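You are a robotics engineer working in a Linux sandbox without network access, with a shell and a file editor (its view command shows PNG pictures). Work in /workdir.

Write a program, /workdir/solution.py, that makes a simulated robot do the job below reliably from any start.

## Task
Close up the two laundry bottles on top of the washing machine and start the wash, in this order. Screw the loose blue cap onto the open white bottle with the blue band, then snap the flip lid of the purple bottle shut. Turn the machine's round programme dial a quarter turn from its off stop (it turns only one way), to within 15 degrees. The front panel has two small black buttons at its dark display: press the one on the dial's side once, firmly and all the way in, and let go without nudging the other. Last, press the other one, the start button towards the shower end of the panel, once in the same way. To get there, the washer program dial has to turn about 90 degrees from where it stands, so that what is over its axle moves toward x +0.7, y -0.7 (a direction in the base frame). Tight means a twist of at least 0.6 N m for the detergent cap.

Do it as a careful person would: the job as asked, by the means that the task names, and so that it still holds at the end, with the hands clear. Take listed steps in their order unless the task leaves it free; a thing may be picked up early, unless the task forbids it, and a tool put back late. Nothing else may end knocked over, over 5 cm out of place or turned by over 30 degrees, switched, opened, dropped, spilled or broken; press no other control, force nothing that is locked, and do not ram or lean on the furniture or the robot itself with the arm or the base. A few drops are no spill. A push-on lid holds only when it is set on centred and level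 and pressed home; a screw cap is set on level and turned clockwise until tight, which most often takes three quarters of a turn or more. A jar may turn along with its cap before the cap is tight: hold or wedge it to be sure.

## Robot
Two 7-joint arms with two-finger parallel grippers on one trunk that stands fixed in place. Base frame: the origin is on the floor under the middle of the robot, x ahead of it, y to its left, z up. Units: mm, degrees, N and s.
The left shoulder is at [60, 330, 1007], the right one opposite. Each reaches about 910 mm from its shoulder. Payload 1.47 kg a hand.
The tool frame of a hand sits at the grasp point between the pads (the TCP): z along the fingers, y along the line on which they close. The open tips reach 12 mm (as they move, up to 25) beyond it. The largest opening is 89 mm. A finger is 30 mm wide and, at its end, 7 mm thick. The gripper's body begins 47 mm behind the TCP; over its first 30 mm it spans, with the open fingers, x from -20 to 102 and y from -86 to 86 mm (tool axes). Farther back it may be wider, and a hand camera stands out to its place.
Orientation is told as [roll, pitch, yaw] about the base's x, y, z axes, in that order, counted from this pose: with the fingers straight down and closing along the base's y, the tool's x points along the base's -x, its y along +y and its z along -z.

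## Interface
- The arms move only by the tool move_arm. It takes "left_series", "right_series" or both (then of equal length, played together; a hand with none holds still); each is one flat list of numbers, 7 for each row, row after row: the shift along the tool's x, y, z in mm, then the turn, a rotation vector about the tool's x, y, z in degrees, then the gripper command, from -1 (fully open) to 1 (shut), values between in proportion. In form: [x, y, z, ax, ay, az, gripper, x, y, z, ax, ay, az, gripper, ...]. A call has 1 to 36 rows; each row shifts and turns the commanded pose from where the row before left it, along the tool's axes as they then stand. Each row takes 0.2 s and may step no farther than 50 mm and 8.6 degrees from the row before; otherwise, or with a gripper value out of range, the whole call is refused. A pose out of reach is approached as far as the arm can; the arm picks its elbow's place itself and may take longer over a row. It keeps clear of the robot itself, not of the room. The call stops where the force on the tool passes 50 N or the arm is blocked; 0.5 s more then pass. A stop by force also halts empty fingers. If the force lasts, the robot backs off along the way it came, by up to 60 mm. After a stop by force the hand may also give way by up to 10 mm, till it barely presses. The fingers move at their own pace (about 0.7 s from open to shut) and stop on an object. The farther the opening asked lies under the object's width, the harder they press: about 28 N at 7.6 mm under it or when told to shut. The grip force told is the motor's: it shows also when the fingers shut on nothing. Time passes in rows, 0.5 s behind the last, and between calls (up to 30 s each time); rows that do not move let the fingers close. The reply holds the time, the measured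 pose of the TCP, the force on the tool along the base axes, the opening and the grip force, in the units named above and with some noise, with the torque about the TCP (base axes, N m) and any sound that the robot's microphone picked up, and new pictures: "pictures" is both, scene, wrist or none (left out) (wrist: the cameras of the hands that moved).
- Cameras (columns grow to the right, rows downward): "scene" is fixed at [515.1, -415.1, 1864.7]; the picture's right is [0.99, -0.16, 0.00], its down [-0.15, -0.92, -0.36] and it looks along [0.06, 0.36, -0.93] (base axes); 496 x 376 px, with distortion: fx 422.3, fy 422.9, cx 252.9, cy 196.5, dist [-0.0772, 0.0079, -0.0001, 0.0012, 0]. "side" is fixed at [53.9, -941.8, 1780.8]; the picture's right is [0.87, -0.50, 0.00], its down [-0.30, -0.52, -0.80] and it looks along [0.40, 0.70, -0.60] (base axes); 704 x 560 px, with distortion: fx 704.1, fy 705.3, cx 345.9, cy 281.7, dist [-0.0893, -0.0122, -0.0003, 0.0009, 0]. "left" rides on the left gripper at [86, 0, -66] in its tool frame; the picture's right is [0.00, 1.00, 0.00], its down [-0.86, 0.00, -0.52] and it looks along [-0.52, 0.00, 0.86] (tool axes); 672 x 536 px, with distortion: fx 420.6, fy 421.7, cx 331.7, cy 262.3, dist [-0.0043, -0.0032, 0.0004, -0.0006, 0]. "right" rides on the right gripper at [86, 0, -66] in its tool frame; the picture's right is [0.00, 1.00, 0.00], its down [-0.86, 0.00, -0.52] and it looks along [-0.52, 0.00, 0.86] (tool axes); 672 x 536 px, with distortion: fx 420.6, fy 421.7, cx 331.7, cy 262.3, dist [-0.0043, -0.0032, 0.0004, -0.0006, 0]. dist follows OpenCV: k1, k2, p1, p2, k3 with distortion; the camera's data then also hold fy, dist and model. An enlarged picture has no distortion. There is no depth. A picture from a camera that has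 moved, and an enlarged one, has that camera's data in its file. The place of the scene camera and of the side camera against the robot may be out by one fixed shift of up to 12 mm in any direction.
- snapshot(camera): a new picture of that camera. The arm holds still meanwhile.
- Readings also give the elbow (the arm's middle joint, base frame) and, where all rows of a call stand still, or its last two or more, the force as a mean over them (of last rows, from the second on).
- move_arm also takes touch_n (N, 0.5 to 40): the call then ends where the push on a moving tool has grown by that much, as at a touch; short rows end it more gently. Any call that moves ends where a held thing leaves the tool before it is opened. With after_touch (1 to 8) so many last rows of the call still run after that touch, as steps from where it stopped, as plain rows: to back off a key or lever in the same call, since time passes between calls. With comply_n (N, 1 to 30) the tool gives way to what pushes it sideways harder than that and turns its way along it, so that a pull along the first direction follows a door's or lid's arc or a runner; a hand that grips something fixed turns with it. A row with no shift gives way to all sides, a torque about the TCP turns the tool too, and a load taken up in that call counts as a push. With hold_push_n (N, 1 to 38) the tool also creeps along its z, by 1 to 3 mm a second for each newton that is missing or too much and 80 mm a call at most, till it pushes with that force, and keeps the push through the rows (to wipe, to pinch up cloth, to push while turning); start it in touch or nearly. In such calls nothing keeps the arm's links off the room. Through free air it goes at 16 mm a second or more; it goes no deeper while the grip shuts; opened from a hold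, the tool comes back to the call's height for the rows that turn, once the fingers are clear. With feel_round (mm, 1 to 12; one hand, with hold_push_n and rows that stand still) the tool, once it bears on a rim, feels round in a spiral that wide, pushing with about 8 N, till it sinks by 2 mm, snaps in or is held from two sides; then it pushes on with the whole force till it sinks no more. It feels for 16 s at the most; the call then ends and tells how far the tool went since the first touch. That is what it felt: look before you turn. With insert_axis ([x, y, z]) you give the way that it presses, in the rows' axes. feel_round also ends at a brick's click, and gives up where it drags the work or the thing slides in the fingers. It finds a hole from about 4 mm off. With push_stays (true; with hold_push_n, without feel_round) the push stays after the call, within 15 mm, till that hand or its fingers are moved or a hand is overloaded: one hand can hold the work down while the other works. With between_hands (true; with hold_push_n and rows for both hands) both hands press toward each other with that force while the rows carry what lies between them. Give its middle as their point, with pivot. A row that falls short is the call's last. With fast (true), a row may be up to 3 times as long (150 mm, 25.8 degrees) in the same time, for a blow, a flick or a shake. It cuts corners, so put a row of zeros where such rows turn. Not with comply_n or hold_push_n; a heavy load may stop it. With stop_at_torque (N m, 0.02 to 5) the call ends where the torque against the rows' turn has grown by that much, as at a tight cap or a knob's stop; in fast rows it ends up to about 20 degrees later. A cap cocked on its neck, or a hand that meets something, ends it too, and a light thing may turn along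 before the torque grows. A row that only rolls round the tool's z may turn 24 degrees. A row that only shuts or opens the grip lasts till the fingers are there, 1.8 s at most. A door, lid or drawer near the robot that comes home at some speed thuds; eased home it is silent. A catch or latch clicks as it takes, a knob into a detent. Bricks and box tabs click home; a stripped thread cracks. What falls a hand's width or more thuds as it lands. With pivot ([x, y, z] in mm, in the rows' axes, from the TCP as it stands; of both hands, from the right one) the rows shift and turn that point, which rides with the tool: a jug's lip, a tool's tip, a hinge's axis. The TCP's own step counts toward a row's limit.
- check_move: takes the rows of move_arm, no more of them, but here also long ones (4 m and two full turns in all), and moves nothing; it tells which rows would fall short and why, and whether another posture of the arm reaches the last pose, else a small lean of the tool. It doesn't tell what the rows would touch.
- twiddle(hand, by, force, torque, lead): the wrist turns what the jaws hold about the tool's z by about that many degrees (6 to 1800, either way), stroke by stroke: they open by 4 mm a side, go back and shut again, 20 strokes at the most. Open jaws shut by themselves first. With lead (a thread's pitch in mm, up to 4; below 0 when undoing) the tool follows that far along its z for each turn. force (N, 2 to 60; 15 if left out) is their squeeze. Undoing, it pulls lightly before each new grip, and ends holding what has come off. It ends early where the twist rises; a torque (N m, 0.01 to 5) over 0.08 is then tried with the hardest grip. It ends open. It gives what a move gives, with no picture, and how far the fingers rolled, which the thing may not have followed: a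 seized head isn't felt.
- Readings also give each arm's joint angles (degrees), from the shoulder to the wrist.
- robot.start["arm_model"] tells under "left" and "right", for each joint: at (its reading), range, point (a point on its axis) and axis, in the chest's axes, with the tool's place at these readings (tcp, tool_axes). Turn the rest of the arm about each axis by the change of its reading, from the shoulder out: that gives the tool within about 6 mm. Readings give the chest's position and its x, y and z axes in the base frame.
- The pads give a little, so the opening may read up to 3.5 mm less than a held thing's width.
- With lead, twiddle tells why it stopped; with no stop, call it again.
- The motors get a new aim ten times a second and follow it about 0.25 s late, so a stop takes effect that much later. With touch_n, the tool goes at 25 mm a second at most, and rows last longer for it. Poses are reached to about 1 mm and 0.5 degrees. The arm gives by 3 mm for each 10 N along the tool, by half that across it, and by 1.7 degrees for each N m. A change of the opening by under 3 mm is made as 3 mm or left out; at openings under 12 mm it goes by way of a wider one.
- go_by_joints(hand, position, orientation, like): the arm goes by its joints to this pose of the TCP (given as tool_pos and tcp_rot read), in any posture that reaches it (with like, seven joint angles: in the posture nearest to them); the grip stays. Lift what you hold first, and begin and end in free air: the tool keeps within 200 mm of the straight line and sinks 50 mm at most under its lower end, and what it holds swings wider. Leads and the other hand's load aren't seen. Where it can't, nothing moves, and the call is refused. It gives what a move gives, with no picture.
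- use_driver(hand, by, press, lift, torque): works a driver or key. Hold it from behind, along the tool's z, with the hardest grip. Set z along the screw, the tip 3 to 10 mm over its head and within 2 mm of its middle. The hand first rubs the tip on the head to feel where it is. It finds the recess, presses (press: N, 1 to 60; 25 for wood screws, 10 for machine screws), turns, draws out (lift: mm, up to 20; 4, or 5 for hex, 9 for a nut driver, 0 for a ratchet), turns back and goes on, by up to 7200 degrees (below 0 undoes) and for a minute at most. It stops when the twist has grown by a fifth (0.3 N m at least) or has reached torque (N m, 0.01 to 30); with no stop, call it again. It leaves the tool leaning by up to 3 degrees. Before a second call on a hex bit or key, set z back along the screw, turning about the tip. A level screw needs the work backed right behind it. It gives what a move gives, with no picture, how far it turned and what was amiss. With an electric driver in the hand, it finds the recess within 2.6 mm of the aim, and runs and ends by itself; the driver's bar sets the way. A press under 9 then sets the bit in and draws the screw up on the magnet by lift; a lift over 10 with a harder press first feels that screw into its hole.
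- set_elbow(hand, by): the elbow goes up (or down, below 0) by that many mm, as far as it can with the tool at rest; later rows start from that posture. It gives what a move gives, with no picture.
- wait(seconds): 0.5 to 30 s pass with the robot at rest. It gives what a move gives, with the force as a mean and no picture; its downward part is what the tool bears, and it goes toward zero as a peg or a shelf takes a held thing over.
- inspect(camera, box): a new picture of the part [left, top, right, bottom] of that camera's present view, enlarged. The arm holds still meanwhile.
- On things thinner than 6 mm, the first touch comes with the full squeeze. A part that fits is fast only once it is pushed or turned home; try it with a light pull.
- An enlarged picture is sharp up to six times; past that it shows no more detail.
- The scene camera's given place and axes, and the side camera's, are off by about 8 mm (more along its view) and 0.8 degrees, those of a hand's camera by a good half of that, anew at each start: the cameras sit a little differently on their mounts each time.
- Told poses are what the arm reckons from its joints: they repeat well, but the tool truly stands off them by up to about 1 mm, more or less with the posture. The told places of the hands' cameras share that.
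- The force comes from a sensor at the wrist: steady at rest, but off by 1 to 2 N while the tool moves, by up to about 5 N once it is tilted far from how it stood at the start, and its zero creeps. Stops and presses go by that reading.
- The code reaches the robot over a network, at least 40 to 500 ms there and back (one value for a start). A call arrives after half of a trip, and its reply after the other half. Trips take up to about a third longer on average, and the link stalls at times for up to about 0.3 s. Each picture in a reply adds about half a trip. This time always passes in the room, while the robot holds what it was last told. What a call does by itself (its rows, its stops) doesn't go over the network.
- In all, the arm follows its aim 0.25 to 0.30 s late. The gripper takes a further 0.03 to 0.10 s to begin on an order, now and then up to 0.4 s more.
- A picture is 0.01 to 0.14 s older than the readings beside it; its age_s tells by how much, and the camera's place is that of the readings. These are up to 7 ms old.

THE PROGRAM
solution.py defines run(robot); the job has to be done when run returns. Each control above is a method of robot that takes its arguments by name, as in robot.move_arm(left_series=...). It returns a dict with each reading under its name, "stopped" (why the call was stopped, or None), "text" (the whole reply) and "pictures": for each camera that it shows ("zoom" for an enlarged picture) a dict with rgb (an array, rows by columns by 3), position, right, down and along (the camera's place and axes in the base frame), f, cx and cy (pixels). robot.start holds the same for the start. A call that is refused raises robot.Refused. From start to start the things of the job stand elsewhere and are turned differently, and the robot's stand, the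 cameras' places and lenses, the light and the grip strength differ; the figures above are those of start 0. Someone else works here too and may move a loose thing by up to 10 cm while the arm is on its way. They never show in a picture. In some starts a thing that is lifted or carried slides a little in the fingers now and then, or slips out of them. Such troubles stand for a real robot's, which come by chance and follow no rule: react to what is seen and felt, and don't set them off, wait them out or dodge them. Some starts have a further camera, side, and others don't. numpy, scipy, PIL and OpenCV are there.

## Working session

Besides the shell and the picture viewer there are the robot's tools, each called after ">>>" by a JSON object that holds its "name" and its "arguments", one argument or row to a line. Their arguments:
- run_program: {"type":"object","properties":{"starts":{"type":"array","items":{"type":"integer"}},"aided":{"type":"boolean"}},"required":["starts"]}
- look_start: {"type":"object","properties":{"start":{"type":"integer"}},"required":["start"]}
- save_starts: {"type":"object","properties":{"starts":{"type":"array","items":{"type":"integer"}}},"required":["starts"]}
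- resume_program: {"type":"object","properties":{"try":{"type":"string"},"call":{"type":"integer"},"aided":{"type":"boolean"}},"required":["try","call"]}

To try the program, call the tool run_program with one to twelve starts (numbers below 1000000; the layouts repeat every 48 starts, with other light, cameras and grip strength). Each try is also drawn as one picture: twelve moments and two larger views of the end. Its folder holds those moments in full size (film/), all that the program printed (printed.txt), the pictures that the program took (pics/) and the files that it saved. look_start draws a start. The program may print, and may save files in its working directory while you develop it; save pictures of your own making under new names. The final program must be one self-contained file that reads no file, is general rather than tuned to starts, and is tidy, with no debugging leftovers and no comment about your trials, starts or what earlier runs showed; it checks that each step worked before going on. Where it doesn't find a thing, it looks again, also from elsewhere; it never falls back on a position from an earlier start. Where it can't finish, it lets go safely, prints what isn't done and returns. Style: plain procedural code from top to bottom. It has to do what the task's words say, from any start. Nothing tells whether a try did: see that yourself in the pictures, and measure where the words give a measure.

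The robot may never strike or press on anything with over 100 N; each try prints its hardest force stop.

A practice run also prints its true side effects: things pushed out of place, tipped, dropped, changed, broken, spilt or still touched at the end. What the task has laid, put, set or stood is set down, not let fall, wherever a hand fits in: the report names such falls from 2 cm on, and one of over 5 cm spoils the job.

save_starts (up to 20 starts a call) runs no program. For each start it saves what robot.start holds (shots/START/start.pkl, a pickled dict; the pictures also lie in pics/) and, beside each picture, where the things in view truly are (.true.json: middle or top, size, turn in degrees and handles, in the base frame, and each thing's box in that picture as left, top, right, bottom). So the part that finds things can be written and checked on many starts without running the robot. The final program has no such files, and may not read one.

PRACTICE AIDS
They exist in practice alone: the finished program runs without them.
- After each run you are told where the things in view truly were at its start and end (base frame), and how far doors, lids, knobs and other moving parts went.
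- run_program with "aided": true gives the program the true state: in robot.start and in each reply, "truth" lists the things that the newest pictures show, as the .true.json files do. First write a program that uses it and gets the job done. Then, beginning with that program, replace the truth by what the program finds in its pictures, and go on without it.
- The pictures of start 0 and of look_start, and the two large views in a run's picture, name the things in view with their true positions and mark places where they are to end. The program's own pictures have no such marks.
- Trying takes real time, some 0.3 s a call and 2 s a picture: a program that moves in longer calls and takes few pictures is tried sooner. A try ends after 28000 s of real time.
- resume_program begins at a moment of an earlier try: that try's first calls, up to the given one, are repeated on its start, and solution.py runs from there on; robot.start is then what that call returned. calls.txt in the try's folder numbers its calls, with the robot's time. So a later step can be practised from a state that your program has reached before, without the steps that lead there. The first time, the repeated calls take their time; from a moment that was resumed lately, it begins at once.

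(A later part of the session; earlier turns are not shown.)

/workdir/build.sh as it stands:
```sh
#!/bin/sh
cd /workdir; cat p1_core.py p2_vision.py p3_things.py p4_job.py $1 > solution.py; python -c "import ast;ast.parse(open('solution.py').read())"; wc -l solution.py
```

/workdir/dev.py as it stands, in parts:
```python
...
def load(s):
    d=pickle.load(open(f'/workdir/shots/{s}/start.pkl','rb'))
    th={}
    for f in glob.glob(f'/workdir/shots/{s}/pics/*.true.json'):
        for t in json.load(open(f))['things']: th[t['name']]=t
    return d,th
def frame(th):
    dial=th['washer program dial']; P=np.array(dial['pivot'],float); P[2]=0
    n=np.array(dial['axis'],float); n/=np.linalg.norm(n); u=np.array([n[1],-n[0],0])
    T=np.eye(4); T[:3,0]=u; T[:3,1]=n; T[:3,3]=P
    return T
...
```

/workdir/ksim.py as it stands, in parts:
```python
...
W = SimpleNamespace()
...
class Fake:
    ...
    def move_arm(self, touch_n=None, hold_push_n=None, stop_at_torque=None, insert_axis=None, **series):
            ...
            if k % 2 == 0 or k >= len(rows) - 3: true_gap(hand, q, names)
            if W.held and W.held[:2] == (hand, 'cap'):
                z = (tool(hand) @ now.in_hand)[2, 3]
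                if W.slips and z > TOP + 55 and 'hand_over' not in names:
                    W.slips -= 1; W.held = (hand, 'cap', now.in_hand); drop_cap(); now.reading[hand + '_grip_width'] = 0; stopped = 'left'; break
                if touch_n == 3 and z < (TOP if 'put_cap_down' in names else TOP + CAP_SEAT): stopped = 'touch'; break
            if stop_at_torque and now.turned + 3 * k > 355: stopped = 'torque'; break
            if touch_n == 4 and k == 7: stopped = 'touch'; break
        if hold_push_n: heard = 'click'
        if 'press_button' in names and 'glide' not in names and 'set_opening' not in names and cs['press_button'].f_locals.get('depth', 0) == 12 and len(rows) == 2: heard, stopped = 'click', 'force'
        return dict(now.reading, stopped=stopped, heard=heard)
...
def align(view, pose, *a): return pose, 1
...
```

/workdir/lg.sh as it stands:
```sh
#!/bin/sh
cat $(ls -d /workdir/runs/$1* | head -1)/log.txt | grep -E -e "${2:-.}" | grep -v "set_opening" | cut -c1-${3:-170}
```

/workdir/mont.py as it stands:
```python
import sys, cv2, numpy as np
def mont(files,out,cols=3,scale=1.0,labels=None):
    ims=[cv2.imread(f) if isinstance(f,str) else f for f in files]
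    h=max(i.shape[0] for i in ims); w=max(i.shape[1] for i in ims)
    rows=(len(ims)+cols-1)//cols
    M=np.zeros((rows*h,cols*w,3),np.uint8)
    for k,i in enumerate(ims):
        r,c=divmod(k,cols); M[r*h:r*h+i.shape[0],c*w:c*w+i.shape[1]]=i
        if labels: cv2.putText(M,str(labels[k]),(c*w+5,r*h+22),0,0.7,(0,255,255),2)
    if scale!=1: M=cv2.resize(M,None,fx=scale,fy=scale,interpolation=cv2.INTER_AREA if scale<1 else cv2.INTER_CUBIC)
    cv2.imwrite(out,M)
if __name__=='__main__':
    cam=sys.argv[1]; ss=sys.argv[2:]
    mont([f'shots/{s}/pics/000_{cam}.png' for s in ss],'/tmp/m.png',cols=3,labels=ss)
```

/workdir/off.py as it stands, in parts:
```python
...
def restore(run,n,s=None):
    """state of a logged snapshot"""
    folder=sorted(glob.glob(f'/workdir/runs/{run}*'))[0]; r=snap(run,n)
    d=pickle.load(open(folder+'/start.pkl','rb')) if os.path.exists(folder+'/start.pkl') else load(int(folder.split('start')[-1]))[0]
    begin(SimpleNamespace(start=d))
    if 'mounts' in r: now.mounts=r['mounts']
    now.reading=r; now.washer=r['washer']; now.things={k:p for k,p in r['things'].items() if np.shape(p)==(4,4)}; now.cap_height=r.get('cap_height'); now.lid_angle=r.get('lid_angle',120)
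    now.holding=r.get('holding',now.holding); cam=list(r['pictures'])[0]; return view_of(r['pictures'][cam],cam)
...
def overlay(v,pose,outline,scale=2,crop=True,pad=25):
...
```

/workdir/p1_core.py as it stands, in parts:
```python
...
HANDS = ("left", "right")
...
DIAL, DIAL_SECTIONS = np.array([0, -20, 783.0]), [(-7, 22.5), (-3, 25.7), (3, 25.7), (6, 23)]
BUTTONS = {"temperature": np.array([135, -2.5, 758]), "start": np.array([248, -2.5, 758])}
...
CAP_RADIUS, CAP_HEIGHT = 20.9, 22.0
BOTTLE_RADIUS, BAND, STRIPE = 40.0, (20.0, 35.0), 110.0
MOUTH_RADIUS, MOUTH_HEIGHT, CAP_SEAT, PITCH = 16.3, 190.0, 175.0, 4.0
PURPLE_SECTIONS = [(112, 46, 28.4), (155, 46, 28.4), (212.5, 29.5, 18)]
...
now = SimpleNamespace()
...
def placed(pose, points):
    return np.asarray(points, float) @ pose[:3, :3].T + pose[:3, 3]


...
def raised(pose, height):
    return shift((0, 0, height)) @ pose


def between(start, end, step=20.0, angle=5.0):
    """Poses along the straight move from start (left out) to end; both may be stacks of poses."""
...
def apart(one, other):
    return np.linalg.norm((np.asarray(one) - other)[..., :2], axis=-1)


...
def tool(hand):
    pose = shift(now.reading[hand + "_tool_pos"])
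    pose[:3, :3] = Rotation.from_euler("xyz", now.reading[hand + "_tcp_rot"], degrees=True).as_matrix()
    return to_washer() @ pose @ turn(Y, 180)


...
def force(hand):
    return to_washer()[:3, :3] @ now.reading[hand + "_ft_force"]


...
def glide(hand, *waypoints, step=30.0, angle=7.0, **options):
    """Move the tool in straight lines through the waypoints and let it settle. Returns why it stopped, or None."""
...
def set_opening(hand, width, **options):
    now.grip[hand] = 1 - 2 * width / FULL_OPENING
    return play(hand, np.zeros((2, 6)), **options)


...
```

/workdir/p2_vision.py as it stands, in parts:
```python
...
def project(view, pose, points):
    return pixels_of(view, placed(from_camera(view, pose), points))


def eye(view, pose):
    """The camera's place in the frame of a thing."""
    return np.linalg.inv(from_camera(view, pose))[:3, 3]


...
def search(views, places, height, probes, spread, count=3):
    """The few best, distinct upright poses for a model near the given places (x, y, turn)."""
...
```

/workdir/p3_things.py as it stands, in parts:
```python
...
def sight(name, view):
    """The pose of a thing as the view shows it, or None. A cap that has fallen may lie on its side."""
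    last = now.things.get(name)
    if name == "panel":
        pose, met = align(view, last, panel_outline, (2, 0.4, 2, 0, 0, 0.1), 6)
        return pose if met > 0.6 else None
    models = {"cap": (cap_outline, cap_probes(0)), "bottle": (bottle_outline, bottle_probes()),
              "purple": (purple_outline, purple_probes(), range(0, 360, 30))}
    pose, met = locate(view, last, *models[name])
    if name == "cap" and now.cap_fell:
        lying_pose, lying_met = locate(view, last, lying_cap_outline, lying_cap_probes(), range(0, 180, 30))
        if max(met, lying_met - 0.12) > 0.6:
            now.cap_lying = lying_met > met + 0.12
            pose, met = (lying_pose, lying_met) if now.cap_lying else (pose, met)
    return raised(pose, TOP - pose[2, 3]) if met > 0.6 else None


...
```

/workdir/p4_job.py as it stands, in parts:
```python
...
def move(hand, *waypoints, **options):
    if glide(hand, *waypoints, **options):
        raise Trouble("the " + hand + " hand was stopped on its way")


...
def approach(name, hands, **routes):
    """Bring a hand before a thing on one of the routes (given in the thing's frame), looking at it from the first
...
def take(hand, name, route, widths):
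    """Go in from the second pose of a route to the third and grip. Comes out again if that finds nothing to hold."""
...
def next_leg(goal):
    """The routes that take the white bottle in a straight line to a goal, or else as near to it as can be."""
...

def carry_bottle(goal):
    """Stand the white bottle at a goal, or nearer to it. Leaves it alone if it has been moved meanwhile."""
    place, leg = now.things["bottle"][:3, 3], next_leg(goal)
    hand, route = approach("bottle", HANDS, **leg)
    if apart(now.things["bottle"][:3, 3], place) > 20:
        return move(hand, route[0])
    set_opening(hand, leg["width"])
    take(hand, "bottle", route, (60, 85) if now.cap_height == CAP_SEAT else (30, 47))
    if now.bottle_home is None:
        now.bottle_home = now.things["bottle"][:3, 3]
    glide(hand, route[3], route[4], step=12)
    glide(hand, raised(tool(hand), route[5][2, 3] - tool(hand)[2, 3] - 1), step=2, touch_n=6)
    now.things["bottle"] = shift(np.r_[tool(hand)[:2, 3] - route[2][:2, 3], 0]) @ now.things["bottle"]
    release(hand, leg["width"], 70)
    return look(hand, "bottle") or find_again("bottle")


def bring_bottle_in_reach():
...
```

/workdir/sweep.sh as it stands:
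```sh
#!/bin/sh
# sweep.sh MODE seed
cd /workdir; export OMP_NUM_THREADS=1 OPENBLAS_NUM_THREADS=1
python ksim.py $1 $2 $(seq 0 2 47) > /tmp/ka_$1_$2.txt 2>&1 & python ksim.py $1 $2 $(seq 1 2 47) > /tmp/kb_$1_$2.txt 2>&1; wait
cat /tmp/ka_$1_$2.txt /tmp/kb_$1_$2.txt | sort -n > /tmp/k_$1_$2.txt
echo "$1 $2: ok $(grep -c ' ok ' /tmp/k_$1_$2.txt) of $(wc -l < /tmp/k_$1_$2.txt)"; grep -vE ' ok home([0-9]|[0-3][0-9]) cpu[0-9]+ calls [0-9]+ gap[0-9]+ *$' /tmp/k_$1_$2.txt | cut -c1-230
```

```bash
cd /workdir && ./lg.sh 030_start15676 "shut_lid|purple" 210 | tail -14; echo; ./lg.sh 030_start15726 "shut_lid" 210 | tail -9; echo; ./lg.sh 031_start16799 "carry_bottle" 230 | head -12; echo; ./lg.sh 030_start15448 "see.*panel|turn_dial|panel err" 150 | head -14
```

```text
   see#2 purple 0.97 [ 93.5 166.7 850. ] yaw-1.0
   see#80 purple 0.98 [ 92.  161.6 850. ] yaw0.2
#81 t178 shut_lid/approach  l p[  32.2  213.7 1151. ] F[ 0.5  0.4 -0.1] Tz0.07 w88.9  
   see#82 purple 0.98 [ 91.8 161.7 850. ] yaw0.2
#84 t187 attempt/shut_lid {'touch_n': 6} l p[  79.1  145.2 1127.6] F[ 0.6  0.6 -0.1] Tz0.02 w0.0  
#85 t190 attempt/shut_lid {'touch_n': 4} l p[  78.9  144.9 1119.3] F[ 0.6 -0.1  0.9] Tz0.15 w0.0  STOP stopped in row 9 (left hand): the force on the tool changed by as much as was asked; the c
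#86 t192 attempt/shut_lid {'hold_push_n': 20} l p[  78.1  144.2 1117.3] F[-2.3 -0.6 19.6] Tz0.09 w0.0  
#87 t196 attempt/shut_lid {'hold_push_n': 28} l p[  77.8  143.6 1114.8] F[-0.4 -0.1  2.2] Tz0.13 w0.0 click STOP stopped in row 12 (left hand): the arm was blocked; the commanded pose is now the measured
#88 t198 attempt/shut_lid  l p[  77.8  144.5 1167.9] F[ 0.4  0.1 -0.1] Tz0.08 w0.0  
#89 t200 attempt/shut_lid  l p[  -1.6  129.6 1207.1] F[ 0.3  0.4 -0.4] Tz0.05 w0.0  
   see#91 purple 1.00 [ 91.  162.1 850. ] yaw0.2
   see#128 purple 0.50 none

#76 t165 shut_lid/approach  l p[  40.5  217.5 1162.2] F[-0.6  2.   0.3] Tz-0.19 w88.7  
#79 t174 attempt/shut_lid {'touch_n': 6} l p[  81.4  146.1 1129.2] F[-0.9  1.8  0.2] Tz-0.17 w0.0  
#80 t177 attempt/shut_lid {'touch_n': 4} l p[  81.7  147.5 1122.1] F[-0.5  2.1  1.3] Tz-0.17 w0.0  STOP stopped in row 8 (left hand): the force on the tool changed by as much as was asked; the c
#81 t180 attempt/shut_lid {'hold_push_n': 20} l p[  80.5  147.  1120.3] F[ 0.1  2.4 19.5] Tz-0.14 w0.0  
#82 t183 attempt/shut_lid {'hold_push_n': 28} l p[  80.1  146.2 1118.2] F[-1.   1.3  2.3] Tz-0.15 w0.0 click STOP stopped in row 12 (left hand): the arm was blocked; the commanded pose is now the measured
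#83 t185 attempt/shut_lid  l p[  80.2  146.8 1171. ] F[-0.7  1.4 -0.2] Tz-0.14 w0.0  
#84 t187 attempt/shut_lid  l p[   9.4  133.5 1224.9] F[-0.6  1.8 -0.1] Tz-0.18 w0.0  

#13 t25 carry_bottle/approach  r p[ -15.8  230.8 1058.3] F[-0.  -0.3  0.3] Tz0.04 w88.7  
#16 t30 carry_bottle/take {'touch_n': 6} r p[  -3.2  271.6 1044.3] F[0.  0.1 0.5] Tz0.03 w64.0  
#18 t36 bring_bottle_in_reach/carry_bottle  r p[-192.4  160.5 1052.1] F[-0.1  0.   0.2] Tz0.01 w0.0  STOP stopped in row 20 (right hand): the held thing left the tool; the commanded pose is now th
#19 t38 bring_bottle_in_reach/carry_bottle {'touch_n': 6} r p[-192.8  160.7 1044.4] F[0.1 0.1 0.3] Tz0.05 w0.0  
#21 t42 carry_bottle/release  r p[-213.    95.7 1061.6] F[0.  0.  0.2] Tz0.02 w64.0  
#26 t51 carry_bottle/approach  r p[-151.4  161.3 1055.7] F[-0.1  0.   0.1] Tz0.01 w88.7  
#29 t56 carry_bottle/take {'touch_n': 6} r p[-136.5  200.  1044.7] F[-0.3  0.1  0.1] Tz-0.01 w64.0  
#31 t60 bring_bottle_in_reach/carry_bottle  r p[-198.1  163.4 1052.3] F[-0.1  0.4 -2.8] Tz0.01 w34.0  
#32 t62 bring_bottle_in_reach/carry_bottle {'touch_n': 6} r p[-198.6  163.3 1044.8] F[ 0.1 -0.1 -1. ] Tz0.02 w34.0  
#34 t65 carry_bottle/release  r p[-218.8   98.9 1062.2] F[0.1 0.1 0.2] Tz0.04 w63.6  
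#123 t243 carry_bottle/approach  l p[-209.5  125.8 1070.6] F[-0.1  0.1  0. ] Tz0.00 w88.7  
#126 t248 carry_bottle/take {'touch_n': 6} l p[-197.1  163.1 1049.4] F[-0.5 -0.1 -0.3] Tz-0.03 w64.0  

   see#104 panel 1.00 [-2.2  0.5 -0.1] yaw0.1
#105 t209 turn_dial/approach  r p[ -1.8 -74.6 783.1] F[-0.5  0.3  0.8] Tz-0.14 w88.8  
   see#106 panel 1.00 [-2.4  0.3  0.1] yaw0.1
#108 t213 turn_dial/take {'touch_n': 6} r p[ -2.3 -34.2 783. ] F[-0.3  0.4  0.8] Tz-0.10 w66.0  
#110 t219 attempt/turn_dial  r p[ -2.7 -34.  786.5] F[-5.2 -2.2  6.9] Tz-0.28 w51.2 click 
#112 t222 turn_dial/release  r p[  -1.9 -104.9  782.5] F[-0.6  0.5  0.4] Tz-0.14 w66.0  
   see#114 panel 0.77 [-3.3  0.6  3.8] yaw0.1
   see#125 panel 0.64 [-0.3  0.5 -0.1] yaw0.1
   see#127 panel 0.69 [-0.6  0.6  0.8] yaw0.0
   see#129 panel 0.60 [-0.4  0.8  0.7] yaw0.0
   see#140 panel 0.66 [-0.5  0.8  0.7] yaw-0.0
   see#144 panel 0.98 [-1.4 -0.1  4.9] yaw-0.2
   see#146 panel 1.00 [-1.1 -0.8  4.6] yaw-0.3
   see#148 panel 1.00 [-1.1 -1.3  4.5] yaw-0.4
```

```bash
cd /workdir && export OMP_NUM_THREADS=1 OPENBLAS_NUM_THREADS=1; cat > t55.py <<'EOF'
exec(open('/workdir/off.py').read())
ims = []
for run, n in (('030_start15448', 129), ('030_start15585', None), ('030_start15676', None), ('031_start16611', None)):
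    if n is None:
        import re
        n = min((float(m.group(2)), int(m.group(1))) for l in open('/workdir/runs/%s/log.txt' % run) for m in [re.search(r'see#(\d+) panel ([\d.]+)', l)] if m)[1]
    v = restore(run, n); P, met = align(v, now.things['panel'], panel_outline, (2, 0.4, 2, 0, 0, 0.1), 6); print(run, n, round(met, 2))
    im = overlay(v, P, panel_outline, 1, crop=False)
    for b in BUTTONS.values(): cv2.drawMarker(im, tuple(np.round(project(v, P, b[None])[0]).astype(int).tolist()), (0, 255, 255), cv2.MARKER_CROSS, 8)
    ims.append(im[:400])
cv2.imwrite('/tmp/low.png', np.vstack([np.hstack(ims[:2]), np.hstack(ims[2:])]))
EOF
python t55.py; grep -h -A3 "carry_bottle/take" runs/03[01]*/log.txt | grep -E "take/set_opening|carry_bottle  " | sed -E 's/.*F\[ *[-0-9.]+ +[-0-9.]+ +([-0-9.]+) *\].*/\1/' | paste - - | awk '{printf "%.1f ", $1-$2}'
```

```text
030_start15448 129 0.6
030_start15585 90 0.63
030_start15676 128 0.65
031_start16611 154 0.65
3.6 -2.7 3.1 3.2 2.5 3.3 2.8 2.9 3.6 3.1 3.2 3.1 3.3 2.9 3.6 2.9 2.8 2.8 3.2 2.6 2.8 3.0 3.1 2.6 3.2 3.0 3.6 3.4 3.4 2.9 3.1 0.2 3.0 3.5 3.1 3.3 
```

View /tmp/low.png

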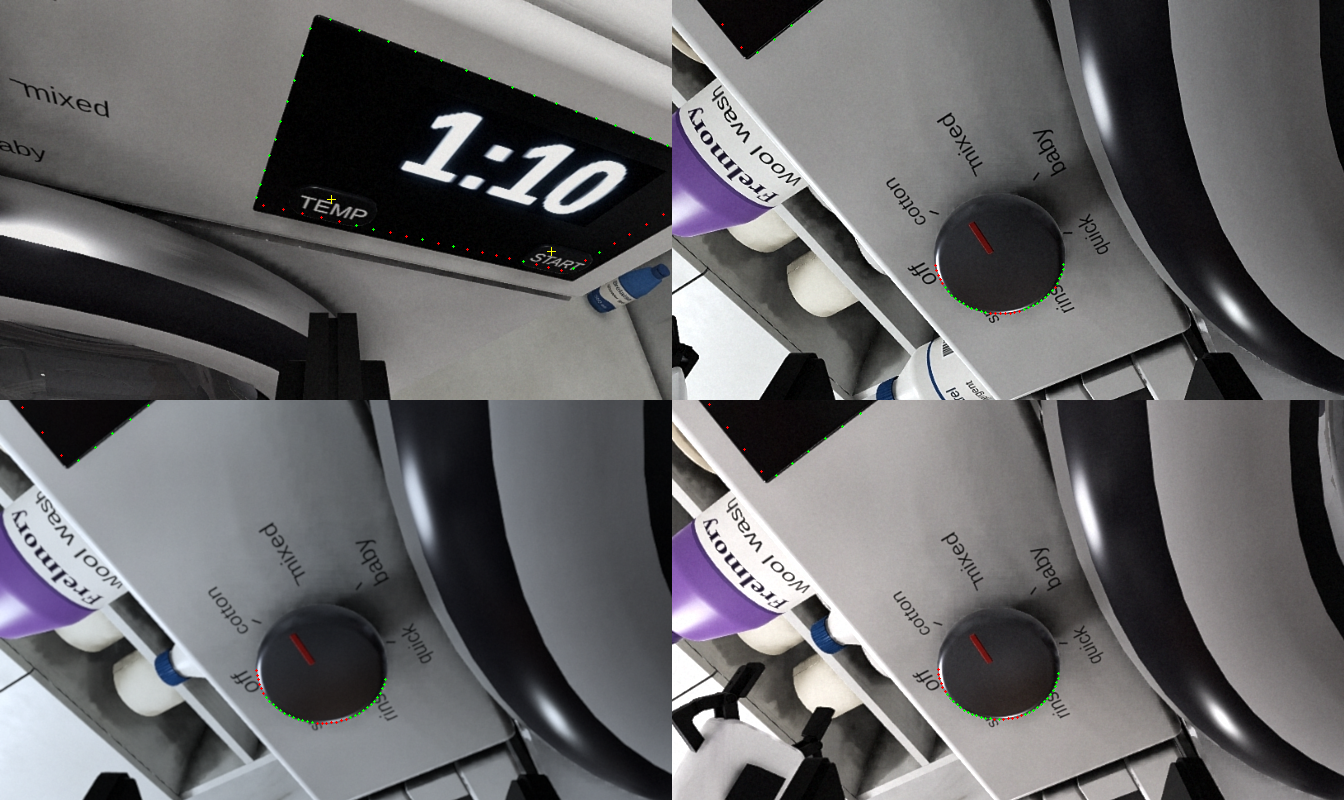

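```bash
cd /workdir && export OMP_NUM_THREADS=1 OPENBLAS_NUM_THREADS=1; cat > t56.py <<'EOF'
exec(open('/workdir/off.py').read())
import re
D = [(2, 0.4, 2, 0, 0, 0.1), (2, 1, 2, 0, 0, 0.1), (2, 1, 2, 0.3, 0.2, 0.3), (2, 2, 2, 0.5, 0.3, 0.5), (1.5, 0.7, 1.5, 0.5, 0.3, 0.5)]
res = {k: {'dial': [], 'temperature': [], 'start': []} for k in range(len(D))}
for folder in sorted(glob.glob('/workdir/runs/%s*' % sys.argv[1])):
    run = folder.split('/')[-1]; s = int(folder.split('start')[-1]); T = frame(load(s % 48)[1])
    ns = [int(m.group(1)) for l in open(folder + '/log.txt') for m in [re.search(r'see#(\d+) panel', l)] if m]
    if len(ns) != 11: print('skip', run, len(ns)); continue
    P = [np.eye(4)] * len(D)
    for i, n in enumerate(ns):
        v = restore(run, n); what = 'dial' if i < 3 else 'temperature' if i < 7 else 'start'; pt = DIAL if i < 3 else BUTTONS[what]
        for k, d in enumerate(D):
            p, met = align(v, P[k], panel_outline, d, 6)
            if met > 0.6: P[k] = p
            if i in (1, 4, 8): res[k][what].append(np.r_[placed(np.linalg.inv(T) @ now.washer @ P[k], pt) - pt, met])
for k, d in enumerate(D):
    print(d)
    for w, a in res[k].items():
        a = np.array(a); print('   %-12s mean' % w, a[:, :3].mean(0), 'rms', np.sqrt((a[:, :3] ** 2).mean(0)), 'max', np.abs(a[:, :3]).max(0), 'met min %.2f mean %.2f' % (a[:, 3].min(), a[:, 3].mean()))
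EOF
(python t56.py 030 > /tmp/a.txt 2>&1 &); python t56.py 031 > /tmp/b.txt 2>&1; sleep 5; cat /tmp/a.txt /tmp/b.txt
```

```text
(2, 0.4, 2, 0, 0, 0.1)
   dial         mean [-0.4  1.5 -0.9] rms [1.2 1.7 2.1] max [2.4 2.4 2.9] met min 0.82 mean 0.93
   temperature  mean [-0.8  1.2  0.4] rms [1.2 1.5 1.5] max [2.4 2.5 2.8] met min 0.69 mean 0.90
   start        mean [-0.2  0.1  0.8] rms [1.  0.6 1.9] max [2.7 1.6 3.8] met min 0.79 mean 0.97
(2, 1, 2, 0, 0, 0.1)
   dial         mean [-0.5  1.3 -0.9] rms [1.2 1.7 2.1] max [2.4 2.6 2.9] met min 0.82 mean 0.93
   temperature  mean [-1.   0.2  0.8] rms [1.2 1.6 1.6] max [2.4 3.4 2.6] met min 0.79 mean 0.93
   start        mean [-0.6 -0.7  1.4] rms [0.9 1.5 1.6] max [2.  3.9 2.4] met min 0.94 mean 0.99
(2, 1, 2, 0.3, 0.2, 0.3)
   dial         mean [-0.5  1.2 -1. ] rms [1.  1.5 1.9] max [2.2 2.2 2.7] met min 0.82 mean 0.94
   temperature  mean [-0.5 -0.4  1.2] rms [0.8 1.5 1.6] max [1.7 4.3 2.5] met min 0.86 mean 0.91
   start        mean [-0.7 -1.1  1.6] rms [1.1 1.8 1.7] max [2.7 4.5 2.5] met min 0.91 mean 0.98
(2, 2, 2, 0.5, 0.3, 0.5)
   dial         mean [-0.5  1.1 -1. ] rms [1.  1.4 1.9] max [2.3 2.1 2.7] met min 0.82 mean 0.94
   temperature  mean [-0.5 -0.4  1.2] rms [0.8 1.3 1.5] max [1.8 3.9 2.3] met min 0.86 mean 0.92
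   start        mean [-0.7 -1.   1.6] rms [1.2 1.8 1.8] max [3.2 4.7 2.5] met min 0.91 mean 0.98
(1.5, 0.7, 1.5, 0.5, 0.3, 0.5)
   dial         mean [-0.5  1.1 -1. ] rms [1.  1.4 1.9] max [2.3 2.1 2.7] met min 0.82 mean 0.94
   temperature  mean [-0.5 -0.5  1.3] rms [0.8 1.4 1.5] max [1.7 4.2 2.4] met min 0.85 mean 0.91
   start        mean [-0.7 -1.   1.6] rms [1.1 1.8 1.7] max [2.7 4.4 2.5] met min 0.91 mean 0.98
(2, 0.4, 2, 0, 0, 0.1)
   dial         mean [-0.5  1.4 -1. ] rms [2.  1.6 1.8] max [3.6 2.8 3. ] met min 0.85 mean 0.95
   temperature  mean [-1.1  0.8 -0.9] rms [2.4 1.3 1.7] max [4.8 3.1 3.4] met min 0.77 mean 0.90
   start        mean [-0.8 -0.3  0.2] rms [1.5 1.  1.1] max [3.3 2.4 2.6] met min 0.91 mean 0.98
(2, 1, 2, 0, 0, 0.1)
   dial         mean [-0.6  1.3 -0.9] rms [2.  1.7 1.9] max [3.7 2.8 3. ] met min 0.73 mean 0.94
   temperature  mean [-1.5  0.5 -0.7] rms [2.3 1.7 1.7] max [4.9 3.3 3.4] met min 0.80 mean 0.90
   start        mean [-0.8 -0.4  0.4] rms [1.5 1.1 1.1] max [3.2 2.4 2. ] met min 0.92 mean 0.98
(2, 1, 2, 0.3, 0.2, 0.3)
   dial         mean [-0.5  1.2 -1. ] rms [1.9 1.6 1.8] max [3.7 2.7 2.9] met min 0.89 mean 0.96
   temperature  mean [-0.9 -0.3 -0. ] rms [1.6 0.9 1.1] max [3.4 2.6 2.4] met min 0.86 mean 0.94
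   start        mean [-0.8 -0.8  0.6] rms [1.5 1.3 1.1] max [3.1 2.7 2. ] met min 0.91 mean 0.98
(2, 2, 2, 0.5, 0.3, 0.5)
   dial         mean [-0.5  1.2 -1. ] rms [1.9 1.5 1.7] max [3.7 2.6 2.9] met min 0.89 mean 0.96
   temperature  mean [-0.8 -0.5  0.1] rms [1.5 0.9 0.9] max [3.4 2.4 1.6] met min 0.91 mean 0.96
   start        mean [-0.7 -0.6  0.5] rms [1.5 1.2 1. ] max [3.  2.4 2.1] met min 0.91 mean 0.99
(1.5, 0.7, 1.5, 0.5, 0.3, 0.5)
   dial         mean [-0.6  1.2 -1. ] rms [1.9 1.5 1.7] max [3.7 2.6 2.9] met min 0.89 mean 0.96
   temperature  mean [-0.8 -0.4  0. ] rms [1.5 0.9 0.9] max [3.4 2.5 1.7] met min 0.86 mean 0.94
   start        mean [-0.8 -0.7  0.6] rms [1.5 1.3 1.1] max [2.9 2.8 2.1] met min 0.91 mean 0.99
```

```bash
cd /workdir && grep -h -A4 "carry_bottle/take" runs/030*/log.txt | grep -E "take|carry_bottle  " | sed -n 4,6p | cut -c1-150; python - <<'EOF'
s = open('p3_things.py').read()
old = "align(view, last, panel_outline, (2, 0.4, 2, 0, 0, 0.1), 6)"
assert old in s; open('p3_things.py', 'w').write(s.replace(old, "align(view, last, panel_outline, (2, 1, 2, 0.3, 0.2, 0.3), 6)"))
s = open('p4_job.py').read()
old = s[s.index("def carry_bottle(goal):"):s.index("    glide(hand, raised(tool(hand), route[5]")]
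new = '''def carry_bottle(goal):
    """Stand the white bottle at a goal, or nearer to it. Leaves it alone if it has been moved meanwhile.
    It goes in short stretches, and is set down as soon as its weight no longer hangs in the hand."""
    place, leg = now.things["bottle"][:3, 3], next_leg(goal)
    hand, route = approach("bottle", HANDS, **leg)
    if apart(now.things["bottle"][:3, 3], place) > 20:
        return move(hand, route[0])
    set_opening(hand, leg["width"])
    slack = force(hand)[2]
    take(hand, "bottle", route, (60, 85) if now.cap_height == CAP_SEAT else (30, 47))
    if now.bottle_home is None:
        now.bottle_home = now.things["bottle"][:3, 3]
    for pose in [route[3], *between(route[3], route[4], 35)]:
        if glide(hand, pose, step=12) or slack - force(hand)[2] < BOTTLE_WEIGHT / 2:
            print("Trouble: the white bottle has slipped in the fingers")
            break
'''
open('p4_job.py', 'w').write(s.replace(old, new))
s = open('p1_core.py').read()
old = "BOTTLE_RADIUS, BAND, STRIPE = 40.0, (20.0, 35.0), 110.0\n"
assert old in s; open('p1_core.py', 'w').write(s.replace(old, "BOTTLE_RADIUS, BOTTLE_WEIGHT, BAND, STRIPE = 40.0, 3.0, (20.0, 35.0), 110.0\n"))
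s = open('ksim.py').read()
old = "        if hold_push_n: heard = 'click'\n"
assert old in s; open('ksim.py', 'w').write(s.replace(old, old + "        now.reading[hand + '_ft_force'] = [0, 0, -3.0 * bool(W.held and W.held[:2] == (hand, 'bottle'))]\n"))
EOF
python - <<'EOF'
import glob, re, numpy as np
w = []
for d in sorted(glob.glob('/workdir/runs/0[23]*')):
    try: L = [l for l in open(d + '/log.txt') if l.startswith('#')]
    except Exception: continue
    for i, l in enumerate(L):
        if 'carry_bottle/take' in l and i + 2 < len(L):
            f = [float(re.search(r' F\[([^\]]*)\]', x).group(1).split()[2]) for x in (L[i - 1], L[i + 2])]; w.append(round(f[0] - f[1], 1))
print(sorted(w))
EOF
./sweep.sh j 4
```

```text
#140 t252 carry_bottle/take {'touch_n': 6} l p[-234.5  163.9 1049.2] F[ 0.7 -0.6 -0.1] Tz0.13 w64.0  
#141 t254 take/set_opening  l p[-234.8  163.8 1049.2] F[ 0.5 -0.5 -0.2] Tz0.13 w42.8  
#142 t258 put_bottle_back/carry_bottle  l p[ -54.8  259.9 1059.2] F[-0.7 -0.7  2.5] Tz0.14 w42.8  
[-3.1, 0.1, 2.5, 2.6, 2.6, 2.7, 2.7, 2.7, 2.7, 2.8, 2.8, 2.8, 2.8, 2.8, 2.8, 2.9, 2.9, 2.9, 2.9, 2.9, 2.9, 2.9, 2.9, 2.9, 2.9, 2.9, 2.9, 2.9, 2.9, 3.0, 3.0, 3.0, 3.0, 3.0, 3.0, 3.0, 3.0, 3.0, 3.0, 3.0, 3.0, 3.1, 3.1, 3.1, 3.1, 3.1, 3.1, 3.1, 3.1, 3.1, 3.1, 3.1, 3.1, 3.1, 3.1, 3.1, 3.1, 3.1, 3.1, 3.2, 3.2, 3.2, 3.2, 3.2, 3.2, 3.2, 3.2, 3.2, 3.2, 3.2, 3.2, 3.2, 3.2, 3.2, 3.2, 3.2, 3.3, 3.3, 3.3, 3.3, 3.3, 3.3, 3.3, 3.3, 3.3, 3.3, 3.3, 3.3, 3.3, 3.3, 3.3, 3.4, 3.4, 3.4, 3.4, 3.4, 3.4, 3.4, 3.4, 3.5, 3.5, 3.5, 3.6, 3.7]
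j 4: ok 48 of 48
```

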